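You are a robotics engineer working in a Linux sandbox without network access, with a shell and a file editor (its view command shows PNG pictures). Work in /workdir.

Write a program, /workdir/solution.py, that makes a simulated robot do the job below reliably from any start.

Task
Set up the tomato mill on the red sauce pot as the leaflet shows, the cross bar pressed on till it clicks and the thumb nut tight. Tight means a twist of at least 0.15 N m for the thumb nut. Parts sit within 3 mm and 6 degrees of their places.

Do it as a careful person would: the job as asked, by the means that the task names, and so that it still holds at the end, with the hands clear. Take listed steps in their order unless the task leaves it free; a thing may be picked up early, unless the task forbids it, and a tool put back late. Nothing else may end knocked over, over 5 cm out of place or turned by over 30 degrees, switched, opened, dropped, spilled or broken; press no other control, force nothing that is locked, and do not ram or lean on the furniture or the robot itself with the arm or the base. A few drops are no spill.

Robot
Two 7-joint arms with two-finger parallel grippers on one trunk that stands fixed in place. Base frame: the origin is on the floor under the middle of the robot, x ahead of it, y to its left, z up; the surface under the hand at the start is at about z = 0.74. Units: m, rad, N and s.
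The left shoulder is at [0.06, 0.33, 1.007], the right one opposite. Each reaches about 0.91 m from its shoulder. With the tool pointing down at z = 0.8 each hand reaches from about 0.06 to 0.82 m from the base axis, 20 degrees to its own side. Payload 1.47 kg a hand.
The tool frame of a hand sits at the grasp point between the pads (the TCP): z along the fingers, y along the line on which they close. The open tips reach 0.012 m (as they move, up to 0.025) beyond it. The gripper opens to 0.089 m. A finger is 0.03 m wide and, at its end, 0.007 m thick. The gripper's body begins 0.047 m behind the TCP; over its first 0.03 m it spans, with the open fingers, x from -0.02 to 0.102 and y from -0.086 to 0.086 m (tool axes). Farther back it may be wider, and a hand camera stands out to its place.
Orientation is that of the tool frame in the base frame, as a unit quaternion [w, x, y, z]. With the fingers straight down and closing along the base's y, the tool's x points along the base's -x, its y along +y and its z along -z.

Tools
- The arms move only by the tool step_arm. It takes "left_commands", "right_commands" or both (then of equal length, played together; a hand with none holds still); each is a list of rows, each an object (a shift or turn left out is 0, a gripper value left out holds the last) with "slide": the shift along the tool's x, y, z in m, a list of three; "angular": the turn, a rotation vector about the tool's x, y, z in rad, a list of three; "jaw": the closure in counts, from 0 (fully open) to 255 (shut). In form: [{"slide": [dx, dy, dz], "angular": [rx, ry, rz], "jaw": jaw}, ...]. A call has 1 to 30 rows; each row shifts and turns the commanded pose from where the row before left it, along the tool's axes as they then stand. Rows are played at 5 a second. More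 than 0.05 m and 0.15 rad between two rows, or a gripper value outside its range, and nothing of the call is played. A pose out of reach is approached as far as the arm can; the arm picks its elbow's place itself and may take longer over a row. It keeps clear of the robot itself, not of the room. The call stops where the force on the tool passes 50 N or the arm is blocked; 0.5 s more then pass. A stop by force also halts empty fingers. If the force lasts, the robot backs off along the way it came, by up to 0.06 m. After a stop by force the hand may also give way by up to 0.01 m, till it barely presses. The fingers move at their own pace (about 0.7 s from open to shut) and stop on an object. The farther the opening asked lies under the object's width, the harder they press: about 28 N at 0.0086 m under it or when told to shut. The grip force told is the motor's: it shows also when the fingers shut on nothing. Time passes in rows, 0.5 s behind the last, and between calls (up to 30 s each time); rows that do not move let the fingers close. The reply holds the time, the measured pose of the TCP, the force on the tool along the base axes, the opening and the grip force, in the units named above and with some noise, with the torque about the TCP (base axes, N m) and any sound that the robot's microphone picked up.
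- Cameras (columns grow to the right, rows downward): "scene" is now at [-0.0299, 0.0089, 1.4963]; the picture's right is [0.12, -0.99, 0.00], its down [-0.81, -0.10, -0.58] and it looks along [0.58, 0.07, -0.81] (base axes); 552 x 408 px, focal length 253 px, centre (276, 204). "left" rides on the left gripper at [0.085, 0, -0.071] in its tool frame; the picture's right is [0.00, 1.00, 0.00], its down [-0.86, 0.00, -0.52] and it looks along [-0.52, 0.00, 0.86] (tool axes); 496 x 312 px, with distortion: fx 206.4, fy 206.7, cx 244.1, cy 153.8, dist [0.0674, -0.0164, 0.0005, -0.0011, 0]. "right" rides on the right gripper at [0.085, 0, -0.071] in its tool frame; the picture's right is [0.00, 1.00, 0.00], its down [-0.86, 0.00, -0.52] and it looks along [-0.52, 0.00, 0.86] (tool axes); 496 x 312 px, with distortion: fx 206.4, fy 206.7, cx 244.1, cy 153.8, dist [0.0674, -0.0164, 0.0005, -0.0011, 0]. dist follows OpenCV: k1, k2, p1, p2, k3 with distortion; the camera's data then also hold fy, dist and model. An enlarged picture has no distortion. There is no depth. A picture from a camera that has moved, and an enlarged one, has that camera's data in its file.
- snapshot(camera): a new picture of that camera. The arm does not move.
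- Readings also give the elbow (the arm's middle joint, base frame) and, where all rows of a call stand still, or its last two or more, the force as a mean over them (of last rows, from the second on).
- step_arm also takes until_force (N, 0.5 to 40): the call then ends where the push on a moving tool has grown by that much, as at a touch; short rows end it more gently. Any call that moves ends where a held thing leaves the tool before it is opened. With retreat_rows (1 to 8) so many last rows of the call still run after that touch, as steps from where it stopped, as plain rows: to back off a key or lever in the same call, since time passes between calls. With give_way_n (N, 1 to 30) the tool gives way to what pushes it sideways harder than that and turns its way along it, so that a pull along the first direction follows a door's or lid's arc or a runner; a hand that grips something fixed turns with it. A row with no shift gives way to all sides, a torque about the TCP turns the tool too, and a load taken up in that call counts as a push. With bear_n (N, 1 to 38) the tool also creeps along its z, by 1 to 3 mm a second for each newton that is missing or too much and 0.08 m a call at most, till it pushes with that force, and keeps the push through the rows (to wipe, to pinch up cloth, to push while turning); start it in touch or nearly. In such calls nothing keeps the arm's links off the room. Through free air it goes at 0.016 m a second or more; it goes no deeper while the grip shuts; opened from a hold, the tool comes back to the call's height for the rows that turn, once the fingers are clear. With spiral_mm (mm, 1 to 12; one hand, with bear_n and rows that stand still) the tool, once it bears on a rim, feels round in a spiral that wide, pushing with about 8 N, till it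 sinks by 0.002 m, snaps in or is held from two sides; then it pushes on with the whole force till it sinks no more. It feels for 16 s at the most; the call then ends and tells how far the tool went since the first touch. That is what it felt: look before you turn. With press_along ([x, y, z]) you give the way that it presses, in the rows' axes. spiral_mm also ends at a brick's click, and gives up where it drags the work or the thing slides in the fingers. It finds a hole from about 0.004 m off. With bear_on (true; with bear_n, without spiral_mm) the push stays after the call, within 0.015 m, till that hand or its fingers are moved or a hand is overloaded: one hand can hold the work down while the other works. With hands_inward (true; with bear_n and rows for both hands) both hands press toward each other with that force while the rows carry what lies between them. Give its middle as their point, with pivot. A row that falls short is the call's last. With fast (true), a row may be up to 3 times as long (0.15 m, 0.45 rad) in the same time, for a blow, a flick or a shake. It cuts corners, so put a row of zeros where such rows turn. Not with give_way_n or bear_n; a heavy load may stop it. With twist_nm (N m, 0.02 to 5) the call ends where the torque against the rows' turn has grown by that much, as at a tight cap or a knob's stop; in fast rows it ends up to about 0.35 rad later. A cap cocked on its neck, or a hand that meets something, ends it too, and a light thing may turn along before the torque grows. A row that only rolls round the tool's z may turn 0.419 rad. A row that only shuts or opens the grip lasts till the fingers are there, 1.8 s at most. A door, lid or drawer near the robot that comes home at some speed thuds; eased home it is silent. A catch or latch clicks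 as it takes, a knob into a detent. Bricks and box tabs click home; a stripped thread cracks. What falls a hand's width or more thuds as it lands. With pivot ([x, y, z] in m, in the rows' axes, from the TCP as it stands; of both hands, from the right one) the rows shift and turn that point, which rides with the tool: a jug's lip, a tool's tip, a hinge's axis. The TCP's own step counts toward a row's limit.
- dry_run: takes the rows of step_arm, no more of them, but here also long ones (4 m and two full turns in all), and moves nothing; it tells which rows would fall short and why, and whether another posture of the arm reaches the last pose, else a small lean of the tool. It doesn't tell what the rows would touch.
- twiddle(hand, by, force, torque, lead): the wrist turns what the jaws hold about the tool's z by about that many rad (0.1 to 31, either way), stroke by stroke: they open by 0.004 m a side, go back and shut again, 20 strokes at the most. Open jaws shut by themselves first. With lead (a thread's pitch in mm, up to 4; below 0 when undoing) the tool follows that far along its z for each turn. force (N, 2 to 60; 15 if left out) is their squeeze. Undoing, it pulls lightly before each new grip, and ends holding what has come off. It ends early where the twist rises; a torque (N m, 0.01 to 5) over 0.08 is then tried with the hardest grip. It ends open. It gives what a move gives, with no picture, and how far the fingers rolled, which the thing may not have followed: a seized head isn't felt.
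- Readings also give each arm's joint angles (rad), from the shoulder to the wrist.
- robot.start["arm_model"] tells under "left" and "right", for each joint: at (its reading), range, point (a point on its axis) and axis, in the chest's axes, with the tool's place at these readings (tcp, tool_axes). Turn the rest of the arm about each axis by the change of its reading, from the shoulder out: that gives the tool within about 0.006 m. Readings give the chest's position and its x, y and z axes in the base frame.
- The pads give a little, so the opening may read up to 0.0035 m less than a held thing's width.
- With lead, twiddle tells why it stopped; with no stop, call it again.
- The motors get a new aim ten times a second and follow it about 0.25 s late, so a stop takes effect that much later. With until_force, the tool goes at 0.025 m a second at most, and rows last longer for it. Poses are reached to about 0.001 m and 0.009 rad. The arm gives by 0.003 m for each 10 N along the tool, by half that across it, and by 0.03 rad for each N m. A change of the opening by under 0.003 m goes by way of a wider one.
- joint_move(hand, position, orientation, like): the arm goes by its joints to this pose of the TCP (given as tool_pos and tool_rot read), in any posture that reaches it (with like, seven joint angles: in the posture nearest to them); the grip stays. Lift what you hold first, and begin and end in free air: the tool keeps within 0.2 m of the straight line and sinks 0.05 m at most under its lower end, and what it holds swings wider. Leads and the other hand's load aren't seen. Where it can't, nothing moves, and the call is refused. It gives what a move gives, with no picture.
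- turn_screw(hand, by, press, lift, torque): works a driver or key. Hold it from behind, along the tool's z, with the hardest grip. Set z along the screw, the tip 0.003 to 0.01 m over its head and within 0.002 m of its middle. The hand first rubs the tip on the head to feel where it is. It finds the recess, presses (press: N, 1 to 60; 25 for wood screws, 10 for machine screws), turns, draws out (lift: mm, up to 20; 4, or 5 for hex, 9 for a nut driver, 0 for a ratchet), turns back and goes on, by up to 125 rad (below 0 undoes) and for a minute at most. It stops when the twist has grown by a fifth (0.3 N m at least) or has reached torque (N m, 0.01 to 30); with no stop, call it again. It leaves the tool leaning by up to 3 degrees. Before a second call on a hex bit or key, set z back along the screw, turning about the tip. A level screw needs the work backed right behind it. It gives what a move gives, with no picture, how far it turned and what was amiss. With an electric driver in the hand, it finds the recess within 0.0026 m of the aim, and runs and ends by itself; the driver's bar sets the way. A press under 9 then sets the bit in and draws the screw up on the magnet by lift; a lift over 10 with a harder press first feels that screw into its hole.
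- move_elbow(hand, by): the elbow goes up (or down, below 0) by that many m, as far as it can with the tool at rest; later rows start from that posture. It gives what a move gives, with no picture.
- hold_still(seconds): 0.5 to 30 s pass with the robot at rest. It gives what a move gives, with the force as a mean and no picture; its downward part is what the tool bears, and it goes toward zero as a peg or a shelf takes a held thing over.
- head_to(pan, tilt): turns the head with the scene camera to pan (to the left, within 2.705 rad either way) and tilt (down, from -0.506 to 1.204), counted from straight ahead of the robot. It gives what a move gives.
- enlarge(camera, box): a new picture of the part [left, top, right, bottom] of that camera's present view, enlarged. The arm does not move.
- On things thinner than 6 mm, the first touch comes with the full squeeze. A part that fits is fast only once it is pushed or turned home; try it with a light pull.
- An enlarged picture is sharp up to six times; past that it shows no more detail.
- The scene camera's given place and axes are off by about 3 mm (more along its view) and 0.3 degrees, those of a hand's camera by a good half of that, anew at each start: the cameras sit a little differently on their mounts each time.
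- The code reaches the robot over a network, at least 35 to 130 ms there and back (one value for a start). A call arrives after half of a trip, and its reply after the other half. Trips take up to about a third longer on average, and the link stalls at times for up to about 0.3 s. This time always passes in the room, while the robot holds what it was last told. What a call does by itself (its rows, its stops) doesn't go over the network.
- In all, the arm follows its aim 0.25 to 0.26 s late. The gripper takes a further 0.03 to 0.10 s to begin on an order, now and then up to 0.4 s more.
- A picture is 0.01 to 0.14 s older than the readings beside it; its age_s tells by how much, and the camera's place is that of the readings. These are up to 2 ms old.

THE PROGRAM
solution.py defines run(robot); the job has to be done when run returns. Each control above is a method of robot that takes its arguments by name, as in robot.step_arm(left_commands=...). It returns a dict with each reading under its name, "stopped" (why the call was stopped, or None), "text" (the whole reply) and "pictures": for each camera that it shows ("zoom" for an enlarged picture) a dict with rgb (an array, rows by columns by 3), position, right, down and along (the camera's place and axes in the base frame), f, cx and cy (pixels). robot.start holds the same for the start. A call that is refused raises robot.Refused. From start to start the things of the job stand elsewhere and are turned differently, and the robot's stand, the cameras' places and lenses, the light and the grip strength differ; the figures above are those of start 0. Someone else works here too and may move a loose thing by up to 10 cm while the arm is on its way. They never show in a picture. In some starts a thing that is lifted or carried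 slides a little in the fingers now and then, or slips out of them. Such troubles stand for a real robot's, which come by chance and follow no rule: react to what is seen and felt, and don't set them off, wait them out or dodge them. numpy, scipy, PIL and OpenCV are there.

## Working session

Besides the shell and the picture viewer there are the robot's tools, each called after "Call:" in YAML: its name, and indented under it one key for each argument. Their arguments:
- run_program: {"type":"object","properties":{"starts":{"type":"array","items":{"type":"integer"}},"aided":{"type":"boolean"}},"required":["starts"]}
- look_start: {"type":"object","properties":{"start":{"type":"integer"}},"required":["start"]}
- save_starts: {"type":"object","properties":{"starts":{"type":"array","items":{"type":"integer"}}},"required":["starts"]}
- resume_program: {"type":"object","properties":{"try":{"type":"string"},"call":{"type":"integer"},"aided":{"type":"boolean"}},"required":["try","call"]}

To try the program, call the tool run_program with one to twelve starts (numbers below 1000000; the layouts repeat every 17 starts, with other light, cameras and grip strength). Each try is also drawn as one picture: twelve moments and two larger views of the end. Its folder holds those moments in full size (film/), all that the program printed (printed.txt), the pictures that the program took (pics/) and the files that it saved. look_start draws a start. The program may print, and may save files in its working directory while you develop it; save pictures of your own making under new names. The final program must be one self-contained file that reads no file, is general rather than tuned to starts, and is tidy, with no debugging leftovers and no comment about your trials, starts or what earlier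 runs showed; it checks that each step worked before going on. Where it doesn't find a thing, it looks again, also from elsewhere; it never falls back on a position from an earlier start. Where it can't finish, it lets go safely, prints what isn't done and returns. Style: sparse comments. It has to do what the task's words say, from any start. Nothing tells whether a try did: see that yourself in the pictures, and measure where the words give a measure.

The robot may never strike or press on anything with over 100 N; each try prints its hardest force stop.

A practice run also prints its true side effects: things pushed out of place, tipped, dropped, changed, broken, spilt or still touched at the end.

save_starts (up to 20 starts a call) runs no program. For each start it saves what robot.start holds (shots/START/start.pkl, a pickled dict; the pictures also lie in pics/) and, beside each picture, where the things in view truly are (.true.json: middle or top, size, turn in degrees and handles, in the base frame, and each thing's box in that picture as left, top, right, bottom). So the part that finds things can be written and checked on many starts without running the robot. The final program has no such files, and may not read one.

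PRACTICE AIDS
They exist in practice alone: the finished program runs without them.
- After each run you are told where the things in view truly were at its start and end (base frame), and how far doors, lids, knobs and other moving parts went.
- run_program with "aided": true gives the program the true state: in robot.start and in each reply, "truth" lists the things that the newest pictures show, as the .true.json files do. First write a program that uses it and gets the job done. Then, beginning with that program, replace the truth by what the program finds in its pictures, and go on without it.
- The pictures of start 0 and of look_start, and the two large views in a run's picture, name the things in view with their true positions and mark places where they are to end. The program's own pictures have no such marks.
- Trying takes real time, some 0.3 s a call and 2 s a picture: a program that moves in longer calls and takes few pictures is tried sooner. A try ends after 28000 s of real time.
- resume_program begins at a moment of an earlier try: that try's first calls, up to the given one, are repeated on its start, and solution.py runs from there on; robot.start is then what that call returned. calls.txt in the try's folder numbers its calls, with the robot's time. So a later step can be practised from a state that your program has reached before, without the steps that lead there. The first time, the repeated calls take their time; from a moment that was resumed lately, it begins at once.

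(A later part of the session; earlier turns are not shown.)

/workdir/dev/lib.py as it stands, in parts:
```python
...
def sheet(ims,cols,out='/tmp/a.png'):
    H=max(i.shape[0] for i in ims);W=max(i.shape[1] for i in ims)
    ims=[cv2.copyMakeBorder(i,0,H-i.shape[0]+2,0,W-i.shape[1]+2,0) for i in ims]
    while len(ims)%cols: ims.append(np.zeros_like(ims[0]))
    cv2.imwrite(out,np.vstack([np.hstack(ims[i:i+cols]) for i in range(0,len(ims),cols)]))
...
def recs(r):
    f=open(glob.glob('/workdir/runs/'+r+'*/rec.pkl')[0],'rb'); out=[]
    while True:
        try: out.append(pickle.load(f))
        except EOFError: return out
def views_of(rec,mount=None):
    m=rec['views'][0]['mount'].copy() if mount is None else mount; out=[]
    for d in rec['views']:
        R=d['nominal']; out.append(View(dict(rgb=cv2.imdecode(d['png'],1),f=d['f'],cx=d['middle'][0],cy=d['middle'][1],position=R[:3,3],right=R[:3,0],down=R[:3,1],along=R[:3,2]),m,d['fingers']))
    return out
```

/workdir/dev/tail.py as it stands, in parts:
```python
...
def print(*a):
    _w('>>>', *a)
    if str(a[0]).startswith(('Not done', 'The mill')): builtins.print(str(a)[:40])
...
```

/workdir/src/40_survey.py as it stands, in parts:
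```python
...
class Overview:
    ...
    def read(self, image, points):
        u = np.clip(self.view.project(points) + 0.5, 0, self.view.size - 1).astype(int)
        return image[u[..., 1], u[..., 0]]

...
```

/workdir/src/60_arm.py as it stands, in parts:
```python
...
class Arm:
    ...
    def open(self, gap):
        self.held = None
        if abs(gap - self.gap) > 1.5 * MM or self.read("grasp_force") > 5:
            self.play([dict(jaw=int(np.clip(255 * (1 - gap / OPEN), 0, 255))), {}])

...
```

```bash
cd /workdir; cat src/80_job.py src/90_run.py
```

```text
# ---------------------------------------------------------------- the job

ORDER = ("bowl", "disc", "paddle", "spring", "bar", "crank", "nut")
REACH = 0.67
TWIST = 0.25

# For each part: what it sits on, and in how many ways round. Then, in mm: its height over that thing's foot;
# how far over its seat it arrives, and is lined up; how far short of its seat it may be let go; its play.
SEATS = dict(bowl=("pot", 2, 64, 65, 15, 6, 3), disc=("bowl", 12, 4, 105, 10, 4, 2), paddle=("disc", 12, 3, 95, 24, 5, 1),
             spring=("paddle", 12, 46, 100, 79, 30, 1), bar=("bowl", 2, 84, 68, 48, 9, 0.6),
             crank=("paddle", 4, 95, 50, 30, 4, 0.6), nut=("paddle", 12, 113, 35, 12, 3, 0.6))


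class Job(Scene):
    """The steps of the job. unsure is set while the mill may have been shifted unseen."""

    unsure = False

    def seats(self, name):
        """The poses in which the part belongs on what has been set up so far."""
        base, ways, height = SEATS[name][:3]
        T = self.things[base]
        p = place(T, height * MM * Z)
        if "paddle" in self.fitted and name != "bowl":
            p[:2] = place(self.things["paddle"], 0.11 * Z)[:2]
        yaws = bearing(T[:, 0]) + around(ways) + (TURN / 4 if name == "bar" else 0)
        if name == "bowl":
            towards = self.things[name][:3, 0] if name in self.fitted else [-1, 0.5, 0]
            yaws = [yaws[np.argmax(heading(yaws) @ towards)]]
        drops = (0, 0.02) if name == "spring" else (0,)
        return [frame(p + drop * Z, rot(yaw * Z)) for drop in drops for yaw in yaws]

    def rests(self, arm, name, R=np.eye(3), spare=0):
        """Poses for the part, tipped by R, on a free and handy spot of the table, and on so many less handy ones."""
        obstacles, hull = self.obstacles(name), SHAPES[name].hull @ R.T
        spots = grid(np.arange(self.table[0] + 0.08, 0.7, 0.03), np.arange(self.wall + 0.17, self.table[2] - 0.13, 0.03),
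                     [TABLE - hull[:, 2].min()])
        out = norm((spots - arm.chain.shoulder)[:, :2])
        costs = (ramp(obstacles.room(spots, TABLE + 0.03), 0.14, 0.04) + ramp(abs(out - 0.45), 0.1, 0.25)
                 + 0.5 * norm((spots - self.things[name][:3, 3])[:, :2]))
        ranked = []
        for yaw in np.pi + spread(1.2, 0.4) if name == "bowl" else around(8):
            points = spots[:, None] + hull[::len(hull) // 60] @ rot(yaw * Z).T
            free = np.minimum(obstacles.room(points), points[..., 0] - self.table[0]).min(1)
            cost = costs + 2 * ramp(free, 0.04, 0.01) + 9 * (free < 0.01)
            for _ in range(1 + spare):
                spot = spots[cost.argmin()]
                ranked.append((cost.min(), frame(spot, rot(yaw * Z) @ R)))
                cost = cost + 9 * (norm(spots - spot) < 0.08)
        return [T for cost, T in ranked if cost < min(entry[0] for entry in ranked) + 0.7 + 0.4 * spare]

    def stopovers(self, arm, name):
        """Sets of poses in which to put the part down for a new grip.

        Upright is best; next comes lying where it can be had better; last, tipped so that it topples when let go.
        """
        upright = self.rests(arm, name, spare=3)
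        yield self.rests(arm, name)
        yield upright
        T = self.things[name]
        if lean(T) > 1 and name != "bar":
            overturned = lean(T) > 2.3
            lying = self.rests(arm, name, rot(X * TURN / 4) if overturned else T[:3, :3], 2)
            for P in sorted(lying, key=lambda P: P[:3, 2] @ unit(P[:3, 3] - arm.chain.shoulder))[:12]:
                if self.fitting_hold(arm, name, P) or self.plan(arm, name, self.holds(arm, name, P, True), upright, 0.06):
                    yield [shifted(P @ spin(roll), 0.01 * Z) for roll in around(24)] if overturned and name == "nut" else [P]
        if lean(T) > 0.5 or aloft(name, T):
            R = rot(X * TURN / 4) if name == "bar" else T[:3, :3]
            for angle in (30, -30) + (150, -150) * (name == "bar") + (0,) * int(aloft(name, T)):
                yield self.rests(arm, name, rot(angle * DEG * unit(R[:, 0] * [1, 1, 0])) @ R, 3)

    def setting(self, arm, grasp, width, goals, rise, obstacles):
        """The goal at which a part held like that is best set down: (cost, goal, joint angles over it), or None."""
        lowest = min((goal[2, 3] for goal in goals), default=0)
        goals = [goal for goal in goals if goal[2, :3] @ grasp[2, :3] < 0.1 and abs(goal[2, :3] @ grasp[1, :3]) < 0.6]
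        options = [(50 * (goal[2, 3] - lowest), [shifted(goal, h * Z) @ inv(grasp) for h in (lowest + rise - goal[2, 3], 0)],
                    width + 0.01) for goal in goals]
        return next(((cost, goals[i], q) for cost, i, q in arm.choose(options, obstacles)), None)

    def holds(self, arm, name, T, makeshift=False):
        """The best ways to pick the part up at T: each a cost, and what grasp() needs to know."""
        obstacles, hull, options, details = self.obstacles(name), SHAPES[name].hull, [], []
        for alias in aliases(name, T):
            for cost, P, width in grips(name, alias, makeshift):
                for extra, gap in ((0.7, width + 0.007), (0, width + 0.014)):
                    if obstacles.of_hand(P, gap) > 50:
                        break
                    if hand_gaps(P, gap, place(alias, hull)).min() > 0.5 * MM:
                        options.append((cost + extra, [P @ frame(-0.07 * Z), P, shifted(P, 0.03 * Z)], gap))
                        details.append((alias, inv(P) @ alias, width, gap))
        return [(cost, (*details[i], q)) for cost, i, q in arm.choose(options, obstacles, 40)]

    def plan(self, arm, name, holds, goals, rise):
        """The best of the holds that also serves to set the part down at one of the goals, or None."""
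        obstacles, best, least = self.obstacles(name), None, np.inf
        for cost, hold in holds:
            setting = cost < least - 0.5 and self.setting(arm, *hold[1:3], goals, rise, obstacles)
            if setting and cost + setting[0] < least:
                best, least = hold, cost + setting[0]
        return best

    def fitting_hold(self, arm, name, T):
        return self.plan(arm, name, self.holds(arm, name, T), self.seats(name), SEATS[name][3] * MM)

    def grasp(self, arm, name, views, T, grasp, width, gap, q):
        """Closes the hand on the part at T, after a last look that it is still there."""
        shape, others = SHAPES[name], self.neighbours(name, T)
        self.things[name] = T
        arm.open(gap)
        arm.travel(T @ inv(grasp) @ frame(-0.07 * Z), q, self.obstacles())
        views = views + [arm.photo(place(T, shape.hull), 0.008)]
        T = fit(views, shape, *settled(name, T), others, reaches=(2, 1, 0.8))
        shares = agreement(views, shape, T, others)
        if shares[-1] < 0.45 * shares[:-1].mean():
            raise Setback(f"the {name} has been moved")
        goal = T @ inv(grasp)
        arm.slide(goal @ frame(-0.07 * Z), still=0)
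        arm.slide(goal, step=0.005, until_force=5)
        if norm((arm.pose - goal)[:3, 3]) > 0.003:
            raise Setback(f"the hand met something on its way to the {name}")
        grasp = inv(arm.pose) @ T
        grasp[1, 3] -= (inv(arm.pose) @ goal)[1, 3]
        arm.shut()
        if not 0.6 * width < arm.gap < width + 0.004:
            raise Setback(f"the hand did not get hold of the {name}")
        self.things[name] = T
        arm.held, arm.grasp, arm.width = name, grasp, width

    def way_out(self, arm, name):
        """The straight move that takes the held part out of the mill and past most of what is in its way."""
        obstacles, hull = self.obstacles(name), place(arm.pose, arm.load())
        rise = max(SEATS[name][3] * MM, TABLE + 0.155 - hull[:, 2].min())
        ways = [rise * R[2] / R[2, 2] for R in [np.eye(3)] + tipped(15, 8) + tipped(30, 12) + tipped(45, 12)]

        def cost(way):
            steps = np.linspace(0.1, 1, 16)[:, None] * way
            hand = max(obstacles.of_hand(shifted(arm.pose, step), arm.gap) for step in steps)
            return 30 * ramp(obstacles.gaps(hull + steps[:, None], 0.01), 0.004, 0.001).mean(1).max() + hand + norm(way) / rise

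        return min(ways, key=cost)

    def pick(self, arm, name, views, hold):
        self.grasp(arm, name, views, *hold)
        if not aloft(name, self.things[name]):
            arm.shift(0.03 * Z, step=0.006)
        elif not arm.shift(self.way_out(arm, name), step=0.005, until_force=9 if name == "bowl" else 5):
            self.release(arm, 0.08)
            raise Setback(f"the {name} is stuck")
        arm.taken = arm.aim, arm.read("joint angles")

    def release(self, arm, rise):
        """Lets go, and draws the fingers up along their own faces."""
        self.things[arm.held] = arm.pose @ arm.grasp
        arm.open(arm.width + 0.012)
        across = arm.pose[:3, 1]
        arm.shift(rise * unit(Z - across[2] * across), step=0.012)

    def put_down(self, arm, depth):
        """Lowers the held part until it touches, and lets go."""
        if arm.shift((0.015 - depth) * Z, step=0.005, until_force=5):
            arm.shift(-0.026 * Z, step=0.0015, until_force=4)
        self.release(arm, 0.07)

    def set_aside(self, arm, goals=()):
        """Puts the held part down at one of the goals, or on another free spot, or else back where it was."""
        obstacles = self.obstacles(arm.held)
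        setting = (self.setting(arm, arm.grasp, arm.width, goals, 0.06, obstacles)
                   or self.setting(arm, arm.grasp, arm.width, self.rests(arm, arm.held, spare=3), 0.06, obstacles))
        stop = (shifted(setting[1], 0.06 * Z) @ inv(arm.grasp), setting[2]) if setting else arm.taken
        arm.travel(*stop, obstacles)
        self.put_down(arm, 0.06)

    def rake(self, arm, name):
        """Draws a part that cannot be gripped where it lies out into the open, with the finger tips."""
        T, obstacles, rests = self.things[name], self.obstacles(name), self.rests(arm, name)
        hull, middle = place(T, SHAPES[name].hull), place(T, SHAPES[name].centre) * [1, 1, 0]
        level, gap = hull[:, 2].min() + 0.0025, min(0.3 * SHAPES[name].radius, 0.03)
        options, moves = [], []
        for length, angle in product((0.035, 0.06), around(24)):
            way = heading(angle)
            if way @ (rests[0][:3, 3] - T[:3, 3]) < 0 or obstacles.gaps(hull[::10] + length * way + 0.005 * Z).min() < 0.004:
                continue
            met = hull[abs((hull - middle) @ np.cross(Z, way)) < gap / 2 + 0.01]
            for tilt, flip in product(np.array([20, 30, 45]) * DEG, around(2)):
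                behind = ((met - middle) @ way - (met[:, 2] - level).clip(0) * np.tan(tilt)).min() - 0.0025
                P = frame(middle + behind * way + level * Z, pointing(angle + np.pi, tilt)) @ frame([PAD, 0, -TIP]) @ spin(flip)
                options.append((tilt + 10 * length, [shifted(P, 0.06 * Z), P, shifted(P, (length + 0.003) * way)], gap))
                moves.append(length * way)
        for _, i, q in arm.choose(options, obstacles, 6):
            if self.plan(arm, name, self.holds(arm, name, shifted(T, moves[i]), True), rests, 0.06):
                above, first, last = options[i][1]
                arm.open(gap)
                arm.travel(above, q, self.obstacles())
                if not arm.slide(first, step=0.005, until_force=4):
                    raise Setback(f"the fingers did not get behind the {name}")
                arm.slide(last, step=0.004, until_force=12)
                self.things[name] = shifted(T, moves[i])
                arm.shift(0.05 * Z)
                return
        raise Setback(f"the {name} lies where the hand cannot get at it")

    def fetch(self, arm, name):
        """Picks the part up in a grip fit for its seat; first moves it to where that can be had, if need be."""
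        for _ in range(5):
            views = self.locate(arm, name)
            if self.seated(name):
                return
            hold = self.fitting_hold(arm, name, self.things[name])
            if hold:
                self.pick(arm, name, views, hold)
                return self.look_in_hand(arm)
            holds = self.holds(arm, name, self.things[name], True)
            for goals in self.stopovers(arm, name) if holds else []:
                hold = self.plan(arm, name, holds, goals, 0.06)
                if hold:
                    self.pick(arm, name, views, hold)
                    self.set_aside(arm, goals)
                    break
            else:
                self.rake(arm, name)
        raise Setback(f"no good grip was found on the {name}")

    def insert(self, arm, goal, slack, play, tries):
        """Lowers the tool to goal in small steps, and tells whether it got there.

        Each time the part catches, the likeliest spot beside is tried.
        """
        spots = grid(spread(5 * play, play / 2), spread(5 * play, play / 2), [0])
        likely = (1 + (norm(spots) / (2 * play)) ** 2) ** -2.0
        spot = here = goal[:3, 3] * [1, 1, 0]
        ledge, free = np.inf, arm.read("mean force")
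        while tries:
            push, height = arm.read("wrist_force") - free, arm.pose[2, 3] - goal[2, 3]
            pressing = push[2] > 2.5 + abs(free[2])
            if height < slack and (pressing or arm.aim[2, 3] < goal[2, 3] - 3.9 * MM):
                return True
            if pressing:
                if height < ledge - 0.003:
                    chance, ledge, centre = likely, height, spot
                chance = chance * (1 - 0.9 * np.exp(-0.5 * (norm(spots + centre - here) / play) ** 2))
                spot, tries = centre + spots[chance.argmax()], tries - 1
                arm.shift((arm.pose[2, 3] + 0.004 - arm.aim[2, 3]) * Z, still=0)
                arm.shift(spot - here - 1.5 * MM * Z, still=0)
            else:
                here = arm.pose[:3, 3] * [1, 1, 0]
                spot = here + 2 * give(push) if give(push).any() else spot
                arm.shift(0.5 * (spot - here) - (1.4 if min(height, abs(height - ledge)) < 0.003 else 2.5) * MM * Z, still=0)
        return False

    def click(self, arm):
        """Presses the bar onto the pins, giving way to them, until it is heard to snap on."""
        for _ in range(20):
            if arm.snapped:
                return
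            push, turn = arm.read("wrist_force"), arm.read("wrist_torque")[2]
            P = shifted(arm.aim, give(push) - 1.2 * MM * (push[2] < 11) * Z)
            arm.slide(frame(P[:3, 3], rot(0.045 * turn * (abs(turn) > 0.05) * Z) @ P[:3, :3]))
        raise Setback("the bar did not click on")

    def check_base(self, arm, name):
        """Looks at what the held part goes onto; gives the move by which that has been shifted since it was measured."""
        base = "pot" if name == "bowl" else "bowl"
        shape, T = SHAPES[base], self.things[base]
        views = [arm.photo(place(T, shape.hull), 0.015)]
        others = [(SHAPES[name], arm.pose @ arm.grasp)] + [(SHAPES[part], self.things[part]) for part in self.fitted[1:]]
        starts = [T] + scan(views, shape, turned(base, T), grid(spread(0.016, 0.002), spread(0.016, 0.002), [0]), 0.002, 2)
        fits = [fit(views, shape, P, [0.005, 0.005, 0.0003, 0.002, 0.002, 0.1], others) for P in starts]
        seen = max(fits, key=lambda P: agreement(views, shape, P, others)[0])
        if agreement(views, shape, seen, others)[0] < 1.3 * SEEN:
            raise Setback(f"the {base} has been moved")
        way, turn = (seen - T)[:3, 3] * [1, 1, 0], rotvec(seen @ inv(T))[2]
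        move = nudge(T, way, turn) if norm(way) > 0.002 or abs(turn) > 1.5 * DEG else np.eye(4)
        self.things.update({part: move @ self.things[part] for part in self.fitted or [base]})
        return move

    def put_on(self, arm, name):
        rise, entry, slack, play = np.array(SEATS[name][3:]) * MM
        obstacles, self.unsure = self.obstacles(name), name != "bowl"
        setting = self.setting(arm, arm.grasp, arm.width, self.seats(name), rise, obstacles)
        if not setting:
            raise Setback(f"the {name} cannot be brought to its place as it is held")
        _, seat, q = setting

        def tool(height):
            return shifted(seat, height * Z) @ inv(arm.grasp)

        arm.travel(tool(rise), q, obstacles)
        del self.things[name]
        for tries in (10, 24):
            seat = self.check_base(arm, name) @ seat
            self.look_in_hand(arm)
            arm.slide(tool(rise), still=0)
            if not arm.slide(tool(entry), step=0.005, until_force=5):
                arm.shift(0.005 * Z)
            self.look_in_hand(arm)
            arm.slide(tool(entry), still=3)
            arm.snapped = False
            if self.insert(arm, tool(0), slack, play, tries):
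                break
            arm.shift((tool(rise)[2, 3] - arm.aim[2, 3]) * Z, step=0.005)
        else:
            raise Setback(f"the {name} does not go into its place")
        if name == "bar":
            self.click(arm)
        self.release(arm, tool(rise)[2, 3] - arm.aim[2, 3])
        self.things[name] = seat

    def seated(self, name):
        T, seat = self.things[name], self.seats(name)[0]
        off, high, leaning = dict(bowl=(9, 2, 1.6), disc=(4, 4, 4), paddle=(4, 4, 4), bar=(3, 2.5, 4)).get(name, (5, 4, 12))
        if name == "bowl" and abs(wrap(bearing(T[:, 0]) - bearing(seat[:, 0]), np.pi)) > 15 * DEG:
            return False
        return norm((T - seat)[:2, 3]) < off * MM and -0.008 < T[2, 3] - seat[2, 3] < high * MM and lean(T) < leaning * DEG

    def verify(self, arm, name):
        """Looks that the part sits well, and measures anew what the next part goes onto."""
        self.inspect(arm, name, *dict(disc=["bowl"], spring=["paddle", "bowl"], bar=["paddle"], crank=["paddle"]).get(name, []))
        if not self.seated(name):
            raise Setback(f"the {name} does not sit in its place")

    def drag(self, arm, name, views, goal):
        """Grips a thing and slides it to goal, with all that hangs on it."""
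        T = self.things[name]
        move, way = goal @ inv(T), unit((goal - T)[:3, 3])
        found = grips(name, T, True)
        options = [(cost + 3 * abs(P[:3, 0] @ way), [P @ frame(-0.07 * Z), P, move @ P, shifted(move @ P, 0.06 * Z)], width + 0.016)
                   for cost, P, width in found]
        ranked = arm.choose(options, self.obstacles(name))
        if not ranked:
            raise Setback(f"the {name} cannot be gripped to move it")
        _, i, q = ranked[0]
        self.grasp(arm, name, views, T, inv(found[i][1]) @ T, found[i][2], options[i][2], q)
        goal = move @ self.things[name] @ inv(arm.grasp)
        if arm.slide(goal, step=0.005, until_force=20):
            arm.steer(goal[:3, 3])
        self.release(arm, 0.06)

    def bring_pot(self):
        """Draws the pot nearer if the right hand could not work over it."""
        for _ in range(3):
            views = self.locate(self.left, "pot")
            T, obstacles = self.things["pot"], self.obstacles("pot")
            if norm((T[:3, 3] - self.right.chain.shoulder)[:2]) < REACH:
                return
            moves = grid(spread(0.24, 0.01), spread(0.24, 0.01), [0])
            out = norm((T[:3, 3] + moves - self.right.chain.shoulder)[:, :2])
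            moves = moves[(out < REACH - 0.008) & (out > REACH - 0.03)]
            hull = place(T, SHAPES["pot"].hull[::12])
            free = np.min([obstacles.room(hull + share * moves[:, None]).min(1) for share in (0.33, 0.67, 1)], axis=0)
            move = moves[np.argmin(norm(moves) + 0.1 * ramp(free, 0.03, 0.005) + (free < 0.005))]
            self.drag(self.left, "pot", views, shifted(T, move))
        raise Setback("the pot is out of reach")

    def find_mill(self):
        """Finds the bowl on the pot; the pot and what has been fitted are where it has taken them."""
        before = self.things["bowl"]
        carried = {name: self.things.pop(name) for name in ["pot"] + self.fitted[1:]}
        try:
            self.locate(self.right, "bowl")
        finally:
            move = self.things.setdefault("bowl", before) @ inv(before)
            self.things.update({name: move @ T for name, T in carried.items()})
        try:
            self.inspect(self.right, self.fitted[-1], *{"paddle"} & set(self.fitted[:-1]))
        except Setback as setback:
            print(f"{setback}: something may have fallen on it")

    def install(self, name):
        arm = self.left if name == "bowl" else self.right
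        if not arm.mount.any():
            self.locate(arm, "bowl")
        if name == "bowl" and not ("bowl" in self.things and aloft(name, self.things[name])):
            self.bring_pot()
        elif self.unsure:
            self.find_mill()
        self.unsure = False
        self.fetch(arm, name)
        if arm.held:
            self.put_on(arm, name)
            self.verify(arm, name)
        self.unsure = False
        self.fitted.append(name)

    def over_nut(self):
        """Brings the open right hand down round the nut."""
        arm, obstacles = self.right, self.obstacles("nut")
        spot = self.things["nut"][:3, 3] + (TIP + 0.0045) * Z
        outward = bearing(spot - arm.chain.shoulder)
        options = [(abs(a), [frame(spot + h * Z, pointing(outward + a)) for h in (0.035, 0)], 0.04) for a in spread(1.5, 0.5)]
        ranked = arm.choose(options, obstacles)
        if not ranked:
            raise Setback("the nut is out of reach")
        above, down = options[ranked[0][1]][1]
        arm.open(0.04)
        arm.travel(above, ranked[0][2], self.obstacles())
        if not arm.slide(down, step=0.005, until_force=5):
            raise Setback("the hand met something on its way to the nut")

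    def block_crank(self):
        """Holds the shut left fingers in the knob's way, so that the paddle cannot turn with the nut."""
        arm, obstacles = self.left, self.obstacles(beside=self.right)
        centre = place(self.things["paddle"], 0.129 * Z)
        options = []
        for angle, tilt in product(around(24), (85, 70)):
            P = frame(centre + 0.07 * heading(angle), pointing(angle + np.pi, tilt * DEG)) @ frame(-TIP * Z)
            options.append((abs(wrap(angle - 2.1)) + (tilt < 80), [P @ frame(-0.06 * Z), P], 0))
        ranked = arm.choose(options, obstacles)
        if not ranked:
            raise Setback("the left hand cannot get at the crank")
        before, post = options[ranked[0][1]][1]
        arm.shut()
        arm.travel(before, ranked[0][2], obstacles)
        if not arm.slide(post, step=0.005, until_force=4):
            raise Setback("the left hand met something on its way to the crank")
        return before

    def tighten(self):
        self.use(self.right)
        self.over_nut()
        before, tight = self.block_crank(), False
        for _ in range(6):
            reply = self.right.call("twiddle", hand="right", by=12, lead=1, torque=TWIST)
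            self.right.aim = self.right.pose
            tight = "torque asked for" in str(reply["stopped"])
            if tight:
                break
        self.right.open(0.04)
        self.right.shift(0.04 * Z)
        knob = bearing((before - self.things["paddle"])[:3, 3]) + 0.27
        self.left.slide(before, step=0.01)
        turn = spin(knob - bearing(self.things["crank"][:, 0]))
        self.things["paddle"] = self.things["paddle"] @ turn
        self.things["crank"] = frame(place(self.things["paddle"], 0.095 * Z), rot(knob * Z))
        self.things["nut"] = frame(place(self.things["paddle"], 0.107 * Z))
        self.inspect(self.right, "crank", "nut")
        if not tight or self.things["nut"][2, 3] > TABLE + HOOKED + 0.1165 or lean(self.things["crank"]) > 4 * DEG:
            raise Setback("the nut is not tight")

    def centre(self):
        """Sees that the mill stands true on the pot; if not, moves it by the bar."""
        for tolerance in (1.0, 1.2, 1.6, 2.0):
            views = self.inspect(self.right, "pot", "bowl", "bar")
            seat, bowl = self.seats("bowl")[0], self.things["bowl"]
            miss, turn = (seat - bowl)[:3, 3] * [1, 1, 0], rotvec(seat @ inv(bowl))[2]
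            if norm(miss) < tolerance * MM and abs(turn) < 3.5 * DEG:
                return
            moved = {name: nudge(bowl, miss, turn) @ self.things[name] for name in self.fitted}
            self.drag(self.right, "bar", views, moved["bar"])
            self.things.update(moved)
        raise Setback("the mill does not stay in the middle of the pot")

    def back_off(self, arm):
        """Frees the hand and takes it clear of the work."""
        if arm.held in ("pot", *self.fitted) or not arm.held and arm.read("grasp_force") > 5 and arm.gap > 0.002:
            arm.open(arm.gap + 0.012)
        try:
            if arm.pose[2, 3] < 1.0:
                arm.aim = arm.pose
                sideways = arm.pose[2, 2] > -0.4 and not arm.held
                arm.shift(-0.06 * arm.pose[:3, 2] if sideways else np.clip(0.985 - arm.pose[2, 3], 0.02, 0.13) * Z, step=0.008)
            if arm.held:
                self.things[arm.held] = arm.pose @ arm.grasp
                self.set_aside(arm)
        except Setback as setback:
            print(f"setback: {setback}")
            if arm.held:
                self.put_down(arm, arm.pose[2, 3] - TABLE)

    def persist(self, step, *arguments):
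        """Does a step, starting it afresh after each setback."""
        for tries_left in range(4, -1, -1):
            try:
                return step(*arguments)
            except Setback as setback:
                print(f"setback: {setback}")
                self.back_off(self.right)
                self.back_off(self.left)
                if not tries_left:
                    raise


def give(push):
    """The sideways shift that takes a push off the tool."""
    return 0.15 * MM * push * [1, 1, 0] * (norm(push[:2]) > 1.3)


def run(robot):
    job = Job(robot)
    steps = [("look over the table", job.survey)] + [(f"fit the {name}", job.install, name) for name in ORDER]
    steps += [("tighten the nut", job.tighten), ("centre the mill", job.centre)]
    try:
        while steps:
            job.persist(*steps[0][1:])
            steps.pop(0)
    except Setback:
        print("Not done:", ", ".join(step[0] for step in steps))
    else:
        print("The mill is set up.")
    for arm in (job.left, job.right):
        with suppress(Setback):
            job.park(arm)
```

```bash
cd /workdir; cat dev/lib.py dev/sm.py dev/hv.py dev/t_survey.py dev/drops.sh; grep -v '^    #' runs/032_start49/log.txt | head -40 | cut -c1-260
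```

```text
import glob,pickle,sys,json,time,os
for _f in sorted(glob.glob('/workdir/src/[1-8]*.py')): exec(compile(open(_f).read(),_f,'exec'))
np.set_printoptions(precision=4,suppress=True,linewidth=160)
def from_truth(t):
    n=t['name'].split()[-1]; y=t['yaw']*DEG; c=np.array(t['centre'],float); c[2]=t['foot_top_z'][0]
    if n=='bowl': y+=TURN/4; c-=0.052*heading(y)
    if n=='crank': c-=0.041*heading(y)
    return frame(c,rot(y*Z))
def tdict(tr): return {t['name'].split()[-1]:t for t in (tr.values() if isinstance(tr,dict) else tr)}
def overlay(v,items,sc=2,others=(),gamma=0.75,crop=False,label=None):
    im=cv2.resize(v.rgb[...,::-1],None,fx=sc,fy=sc,interpolation=cv2.INTER_CUBIC); im=(255*(im/255.)**gamma).astype(np.uint8); us=[]
    for sh,T in items:
        p,a=v.edges(sh,T,others)
        if not len(p): continue
        u=(v.project(place(T,p))+.5)*sc-.5; us.append(u)
        for x in np.round(u).astype(int): cv2.circle(im,tuple(x),0 if sc<1.9 else 1,(0,255,0),-1)
    if crop and us:
        u=np.vstack(us); lo=np.maximum(u.min(0)-25,0).astype(int); hi=(u.max(0)+25).astype(int); im=im[lo[1]:hi[1],lo[0]:hi[0]].copy()
    if label: cv2.putText(im,label,(3,13),0,0.45,(0,255,255),1)
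    return im
def sheet(ims,cols,out='/tmp/a.png'):
    H=max(i.shape[0] for i in ims);W=max(i.shape[1] for i in ims)
    ims=[cv2.copyMakeBorder(i,0,H-i.shape[0]+2,0,W-i.shape[1]+2,0) for i in ims]
    while len(ims)%cols: ims.append(np.zeros_like(ims[0]))
    cv2.imwrite(out,np.vstack([np.hstack(ims[i:i+cols]) for i in range(0,len(ims),cols)]))
def survey_data(k): return pickle.load(open(glob.glob('/workdir/runs/00[89]_start%d/survey.pkl'%(k+17))[0],'rb'))
def tcp(o,h='right'):
    q=o[h+'_tool_rot']; return frame(o[h+'_tool_pos'],Rotation.from_quat([*q[1:],q[0]]).as_matrix())
def show(T): return '%s yaw %.1f lean %.1f'%(np.round(T[:3,3]*1000,1),bearing(T[:,0])/DEG,lean(T)/DEG)
def tune(make,theta,steps,groups,rounds=4):
    """groups: [views,T,doubt,calibrate]"""
    def val(th):
        S=make(**th); return sum(agreement(g[0],S,g[1]).sum() for g in groups)/sum(len(g[0]) for g in groups)
    for r in range(rounds):
        S=make(**theta)
        for g in groups: g[1]=fit(g[0],S,g[1],g[2],calibrate=g[3],reaches=(2,1,.7))
        for k in steps:
            d=np.array([-3,-2,-1,0,1,2,3])*steps[k]*(1 if r<2 else .5); v=[val({**theta,k:theta[k]+x}) for x in d]
            v=np.convolve(np.pad(v,1,'edge'),[.2,.6,.2],'valid'); theta[k]=round(float(theta[k]+d[np.argmax(v)]),2)
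        print(round(val(theta),4),theta,flush=True)
    return make(**theta)
def logged(r): return pickle.load(open('/workdir/runs/'+r+'/log.pkl','rb'))
def recs(r):
    f=open(glob.glob('/workdir/runs/'+r+'*/rec.pkl')[0],'rb'); out=[]
    while True:
        try: out.append(pickle.load(f))
        except EOFError: return out
def views_of(rec,mount=None):
    m=rec['views'][0]['mount'].copy() if mount is None else mount; out=[]
    for d in rec['views']:
        R=d['nominal']; out.append(View(dict(rgb=cv2.imdecode(d['png'],1),f=d['f'],cx=d['middle'][0],cy=d['middle'][1],position=R[:3,3],right=R[:3,0],down=R[:3,1],along=R[:3,2]),m,d['fingers']))
    return out
import sys,re,glob
for r in sys.argv[1:]:
  for f in sorted(glob.glob('/workdir/runs/%s*/log.txt'%r)):
    L=open(f).read().split('\n'); print('==',f.split('/')[-2],'L%d'%(int(re.search(r'start(\d+)',f).group(1))%17)); ins=[]; part=''; n0=None
    for l in L:
        m=re.match(r'\d+ -- put_on (\w+)',l)
        if m: part=m.group(1)
        if n0 is not None and l.startswith('    #'): n0+=1
        elif n0 is not None and not 'NEARWALL' in l: ins.append('%s:%d'%(part[:3],n0)); n0=None
        if '-- insert' in l: n0=0
        if l.startswith('    #'):
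            if re.search(r'heard: (?!snap)|blocked|passed 50|left the tool|fell short',l): print('   ',l[4:40],l[l.find("['")if "['" in l else l.find('["'):][:130])
            continue
        if l.startswith('      ') or 'POSTURE' in l: continue
        e=re.search(r'ERR\((.*?),(.*?),(.*?)\)',l); big=e and 'SIGHT' not in l and max(abs(float(e.group(1))),abs(float(e.group(2))))>(5 if 'HAND' in l and 'bowl' in l else 2.6)
        if big or re.search(r'>>>|MOVED|FAIL|NONE|REFUSED|NEARWALL|ROUTE|DROP|RUMMAGE|SIGHT|-- (rake|set_aside)|Error|File|END',l): print(l[:165])
    print('   inserts',' '.join(ins))
# usage: hv.py RUN:idx,idx ...  -> overlays of recorded views
exec(open('/workdir/dev/lib.py').read())
ims=[]
for a in sys.argv[1:]:
    run,idx=a.split(':'); R=recs(run)
    for i in map(int,idx.split(',')):
        r=R[i]
        for v in views_of(r): ims.append(overlay(v,[(SHAPES[r['name']],r['T'])],1.05,(),0.65,label='%s %d %s'%(run[-2:],i,r['kind'])))
sheet(ims,3)
exec(open('/workdir/dev/lib.py').read())
ims=[]
for k in map(int,sys.argv[1:]):
    s=survey_data(k); v=View(stitch(s['full'],s['tiles'])); o=Overview(v); TR=tdict(s['truth']); c=o.leaflet()
    tb=o.table(); out='L%d %s'%(k,np.round(tb,3))
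    if c is not None: o.claim(c[None])
    others=[]
    for n in o.SPOTS:
        t=time.time(); F=o.search(n,tb,others); S=SHAPES[n]
        if not F: out+=' | %s NONE'%n; continue
        sc,T=F[0]; m=place(T,S.centre); sec=max([f[0] for f in F if norm(place(f[1],S.centre)-m)>0.04]+[0])
        e=norm((m-TR[n]['centre'])[:2])*1000 if n in TR else 0
        dy=wrap(bearing(T[:,0])-bearing(from_truth(TR[n])[:,0]),np.pi if n in('pot','bar') else TURN)/DEG if n in('pot','bowl','paddle','bar','crank') else 0
        if n in ('pot',) or e>15: out+=' | %s %.2f/%.2f e%.0f y%.0f t%.0f/%d %.0fs'%(n[:3],sc,sec,e,dy,lean(T)/DEG,TR[n]['tilt'] if n in TR else 0,time.time()-t)
        others.append((S,T))
        if n=='bowl': cn=o.cans(tb); o.claim(np.hstack([cn+d for d in (0.015*Y,-0.015*Y)]))
        if n not in ('board','bar'): o.claim(place(T,S.faces))
    print(out,'',flush=True)
#!/bin/bash
# usage: drops.sh "{0:'spring-mill crank-table'}"
cd /workdir; dev/mk.sh; python3 - "$1" <<'P'
import sys; s=open('solution.py').read(); open('solution.py','w').write(s.replace('_DROPS = {}','_DROPS = '+sys.argv[1]))
P
LAYOUT 1 ['bar-mill', 'nut-table'] /workdir/runs/032_start49 1 1
9 SURVEY [ 0.178 -0.85   0.85 ] cpu10 
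      pot (516.1,822.3,740.0) y-101.3 l0.0 ERR(-119.0,814.3,-0.0) dy74.7 tilt0 
      board (470.7,721.8,740.0) y89.9 l0.0  
      crank (578.7,57.3,740.0) y-86.1 l0.0 ERR(166.0,92.3,-0.0) dy86.9 tilt0 
      spring (887.6,460.1,748.3) y-50.6 l90.6 ERR(209.8,715.5,-12.2) dy0.0 tilt0
9 -- install bowl call 13
9 SIGHT#0 bowl [] cpu0
26 SIGHT#1 bowl ['(816.2,709.3,740.0) y-90.4 l0.0ERR(325.7,464.1,0.1) dy-175.4 tilt0'] cpu11
49 MATCH#2 bowl FAIL [0.05 0.12 0.13 0.07] (805.1,725.0,740.0) y-91.3 l0.0 ERR(314.6,479.8,0.1) dy-176.3 tilt0 cpu4 [-0.  0. -0. -0. -0. -0.]
49 >>> the bowl is not where it was expected: looking further
56 SIGHT#3 bowl ['(437.6,741.8,740.0) y-117.3 l0.0ERR(-52.9,496.6,0.1) dy157.7 tilt0', '(354.0,695.0,740.0) y-67.4 l0.0ERR(-136.4,449.8,0.1) dy-152.4 tilt0', '(609.7,700.4,740.0) y-106.3 l0.0ERR(119.3,455.2,0.1) dy168.7 tilt0'] cpu12
85 MATCH#4 bowl FAIL [0.07 0.06 0.07 0.03] (461.2,724.1,740.0) y-117.1 l0.0 ERR(-29.3,478.9,0.1) dy157.9 tilt0 cpu4 [ 0. -0. -0.  0.  0. -0.]
85 >>> the bowl is not where it was expected: looking further
106 MATCH#5 bowl FAIL [0.01 0.05 0.08 0.08] (353.8,718.2,740.0) y-68.8 l0.0 ERR(-136.6,472.9,0.1) dy-153.8 tilt0 cpu4 [-0. -0.  0.  0. -0. -0.]
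106 >>> the bowl is not where it was expected: looking further
124 MATCH#6 bowl FAIL [0.06 0.06 0.12 0.04] (613.6,709.8,740.0) y-94.6 l0.0 ERR(123.1,464.6,0.1) dy-179.6 tilt0 cpu4 [ 0. -0. -0.  0.  0.  0.]
124 >>> the bowl is not where it was expected: looking further
130 SIGHT#7 bowl [] cpu8
141 SIGHT#8 bowl ['(492.3,246.7,740.4) y179.2 l0.3ERR(1.6,1.4,0.2) dy94.2 tilt0'] cpu6
164 MATCH#9 bowl ok [0.72 0.63 0.45 0.45] (490.5,245.3,740.2) y170.4 l0.1 ERR(-0.0,0.2,0.2) dy85.4 tilt0 cpu4 [ 0.1  1.   2.6 -1.5  2.2 -1.1]
164 -- bring_pot call 91
175 MATCH#10 pot FAIL [0.07 0.06] (493.9,844.0,740.0) y-158.6 l0.0 ERR(-141.2,836.1,-0.0) dy17.4 tilt0 cpu2 
175 >>> the pot is not where it was expected: looking further
179 SIGHT#11 pot [] cpu1
187 SIGHT#12 pot ['(636.0,7.8,740.0) y70.6 l0.0ERR(1.0,-0.2,-0.0) dy66.6 tilt0', '(979.4,292.6,740.0) y171.6 l0.0ERR(344.5,284.7,-0.0) dy-12.4 tilt0'] cpu2
195 MATCH#13 pot ok [0.67 0.5 ] (634.6,6.4,740.2) y4.0 l0.1 ERR(-0.5,-1.7,0.1) dy0.0 tilt0 cpu2 
202 MATCH#14 bowl ok [0.71 0.6 ] (490.6,245.5,739.9) y173.7 l0.0 ERR(0.1,0.3,0.1) dy88.7 tilt0 cpu2 
202 PLAN bowl  tilt 25 pitch 25 yaw -68 gap 18 q [ 0.51 -0.45  0.    2.84 -0.67  0.56 -0.15] cpu0
212 GRASP#15 bowl ok [0.7  0.61 0.52] (490.5,245.4,739.9) y173.7 l0.1 ERR(0.0,0.2,-0.0) dy88.7 tilt0 gap 4.9
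215 HAND#16 bowl ok [0.57, 0.57, 0.57, 0.57] d [ 5.  -0.3  1.2] [-2.8 -1.7 -3. ] (488.7,245.8,766.3) y177.1 l2.6 ERR(0.9,1.9,5.0) dy93.1 tilt3 cpu2
215 -- put_on bowl call 128
222 BASE#17 pot ok [0.61] (634.7,7.7,740.3) y3.6 l0.1 ERR(-0.4,-0.4,0.2) dy-0.4 tilt0 gap 4.9
222 HAND#18 bowl ok [0.54, 0.55, 0.55, 0.54] d [-1.5 -0.2 -0.2] [-0.2  0.8  1. ] (634.9,6.3,869.8) y-177.2 l0.2 ERR(0.9,1.4,0.9) dy91.8 tilt0 cpu2
229 HAND#19 bowl ok [0.52, 0.53, 0.52, 0.54] d [2.6 0.1 0.2] [-0.1 -1.  -1.5] (635.1,6.2,819.5) y-173.9 l0.2 ERR(1.3,2.0,-0.4) dy94.1 tilt0 cpu2
232 -- insert call 136
247 MATCH#20 bowl ok [0.82 0.53] (633.3,4.9,804.0) y173.3 l0.7 ERR(-0.1,-0.0,-0.5) dy82.3 tilt0 cpu2 
247 -- install disc call 151
265 MATCH#21 bowl ok [0.73 0.52 0.64 0.4 ] (632.9,4.5,804.1) y-177.3 l0.2 ERR(-0.1,-0.4,0.2) dy91.7 tilt0 cpu4 [ 0.2  0.5  1.  -0.1 -1.   0.5]
273 SIGHT#22 disc [] cpu0
```

```bash
cd /workdir; head -20 runs/032_start49/log.txt | cut -c1-260; ls runs/032_start49 runs/032_start49/pics | head -40; rm -f /tmp/a.png; python3 - <<'E'
exec(open('/workdir/dev/lib.py').read())
R=recs('032_start49'); v=views_of(R[0])[0]; print(v.size,v.f,v.middle,v.nominal)
cv2.imwrite('/tmp/a.png',v.rgb[...,::-1])
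E
```

```text
LAYOUT 1 ['bar-mill', 'nut-table'] /workdir/runs/032_start49 1 1
    #1 joint_move l t3.8 p[300.2, 419.9, 1279.6] F[0.0, 0.0, -0.8] M[0.01, 0.01, 0.01] gap 88.8 q3 -0.00 
    #2 step_arm r t5.0 p[423.8, -292.1, 1095.0] F[-0.1, 0.4, -0.2] M[-0.02, 0.01, 0.02] gap 88.8 q3 -0.74 
    #3 joint_move r t8.7 p[300.0, -309.5, 1300.1] F[0.1, 0.0, -0.3] M[0.02, 0.02, -0.04] gap 88.8 q3 -0.00 
    #4 head_to r t9.8 p[300.0, -309.6, 1300.0] F[0.1, -0.1, -0.2] M[0.0, 0.04, 0.0] gap 88.8 q3 -0.01 
9 SURVEY [ 0.178 -0.85   0.85 ] cpu10 
      pot (516.1,822.3,740.0) y-101.3 l0.0 ERR(-119.0,814.3,-0.0) dy74.7 tilt0 
      board (470.7,721.8,740.0) y89.9 l0.0  
      crank (578.7,57.3,740.0) y-86.1 l0.0 ERR(166.0,92.3,-0.0) dy86.9 tilt0 
      spring (887.6,460.1,748.3) y-50.6 l90.6 ERR(209.8,715.5,-12.2) dy0.0 tilt0
9 -- install bowl call 13
    #14 head_to r t20.8 p[300.0, -309.6, 1300.0] F[0.3, -0.8, 0.0] M[0.01, 0.0, -0.03] gap 88.8 q3 -0.01 
9 SIGHT#0 bowl [] cpu0
    #24 joint_move l t25.9 p[682.0, 347.9, 1002.1] F[-0.6, 0.2, -1.2] M[0.0, 0.0, 0.01] gap 88.8 q3 0.01 
26 SIGHT#1 bowl ['(816.2,709.3,740.0) y-90.4 l0.0ERR(325.7,464.1,0.1) dy-175.4 tilt0'] cpu11
    #30 joint_move l t39.3 p[734.8, 628.7, 942.2] F[-0.2, 0.3, 0.4] M[0.01, -0.03, -0.02] gap 88.8 q3 -0.01 
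    #32 joint_move l t42.0 p[730.6, 583.2, 924.6] F[0.0, -1.1, -1.3] M[0.03, 0.02, 0.02] gap 88.8 q3 0.02 
    #34 joint_move l t46.4 p[697.0, 642.5, 917.7] F[-0.4, -0.1, 0.1] M[-0.02, -0.01, 0.02] gap 88.8 q3 -0.03 
    #36 joint_move l t49.4 p[723.6, 720.4, 925.2] F[-0.4, 0.3, 0.4] M[-0.02, 0.03, -0.01] gap 88.8 q3 0.00 
49 MATCH#2 bowl FAIL [0.05 0.12 0.13 0.07] (805.1,725.0,740.0) y-91.3 l0.0 ERR(314.6,479.8,0.1) dy-176.3 tilt0 cpu4 [-0.  0. -0. -0. -0. -0.]
runs/032_start49:
calls.txt
film
film.png
log.txt
pics
printed.txt
rec.pkl
solution.py
state.pkl

runs/032_start49/pics:
000_left.json
000_left.png
000_right.json
000_right.png
000_scene.json
000_scene.png
006_scene.json
006_scene.png
007_zoom.json
007_zoom.png
008_zoom.json
008_zoom.png
009_zoom.json
009_zoom.png
010_zoom.json
010_zoom.png
011_zoom.json
011_zoom.png
012_zoom.json
012_zoom.png
013_zoom.json
013_zoom.png
014_zoom.json
014_zoom.png
017_scene.json
017_scene.png
018_zoom.json
018_zoom.png
[1829  715] 915.5 [819.6 315.5] [[-0.001  -0.8017  0.5977 -0.0281]
 [-1.      0.0008 -0.0006 -0.0001]
 [ 0.     -0.5977 -0.8017  1.4978]
 [ 0.      0.      0.      1.    ]]
```

View /tmp/a.png

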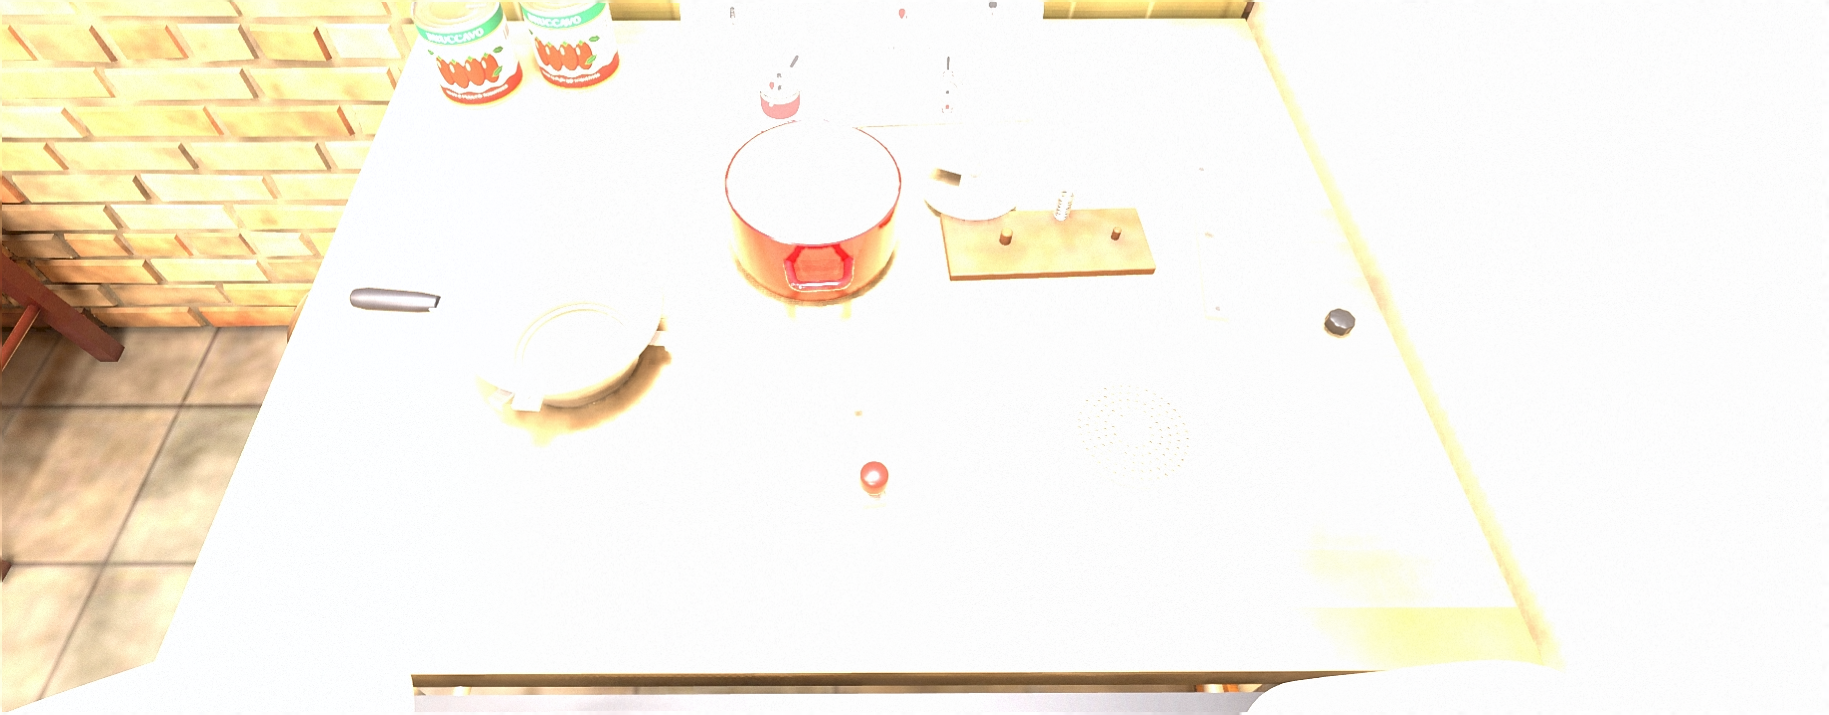

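```bash
cd /workdir; rm -f /tmp/a.png; python3 - <<'E'
exec(open('/workdir/dev/lib.py').read())
P='runs/032_start49/pics/'
ims=[cv2.imread(P+n+'.png') for n in ('000_scene','006_scene','007_zoom','009_zoom','010_zoom','013_zoom','017_scene','000_right','000_left')]
sheet(ims,3)
print(open(P+'006_scene.json').read()[:600])
E
```

```text
{"position": [-0.0281, -0.0001, 1.4978], "right": [-0.001, -1.0, 0.0], "down": [-0.8017, 0.0008, -0.5977], "along": [0.5977, -0.0006, -0.8017], "f": 218.9, "cx": 276.0, "cy": 204.0, "age_s": 0.089}
```

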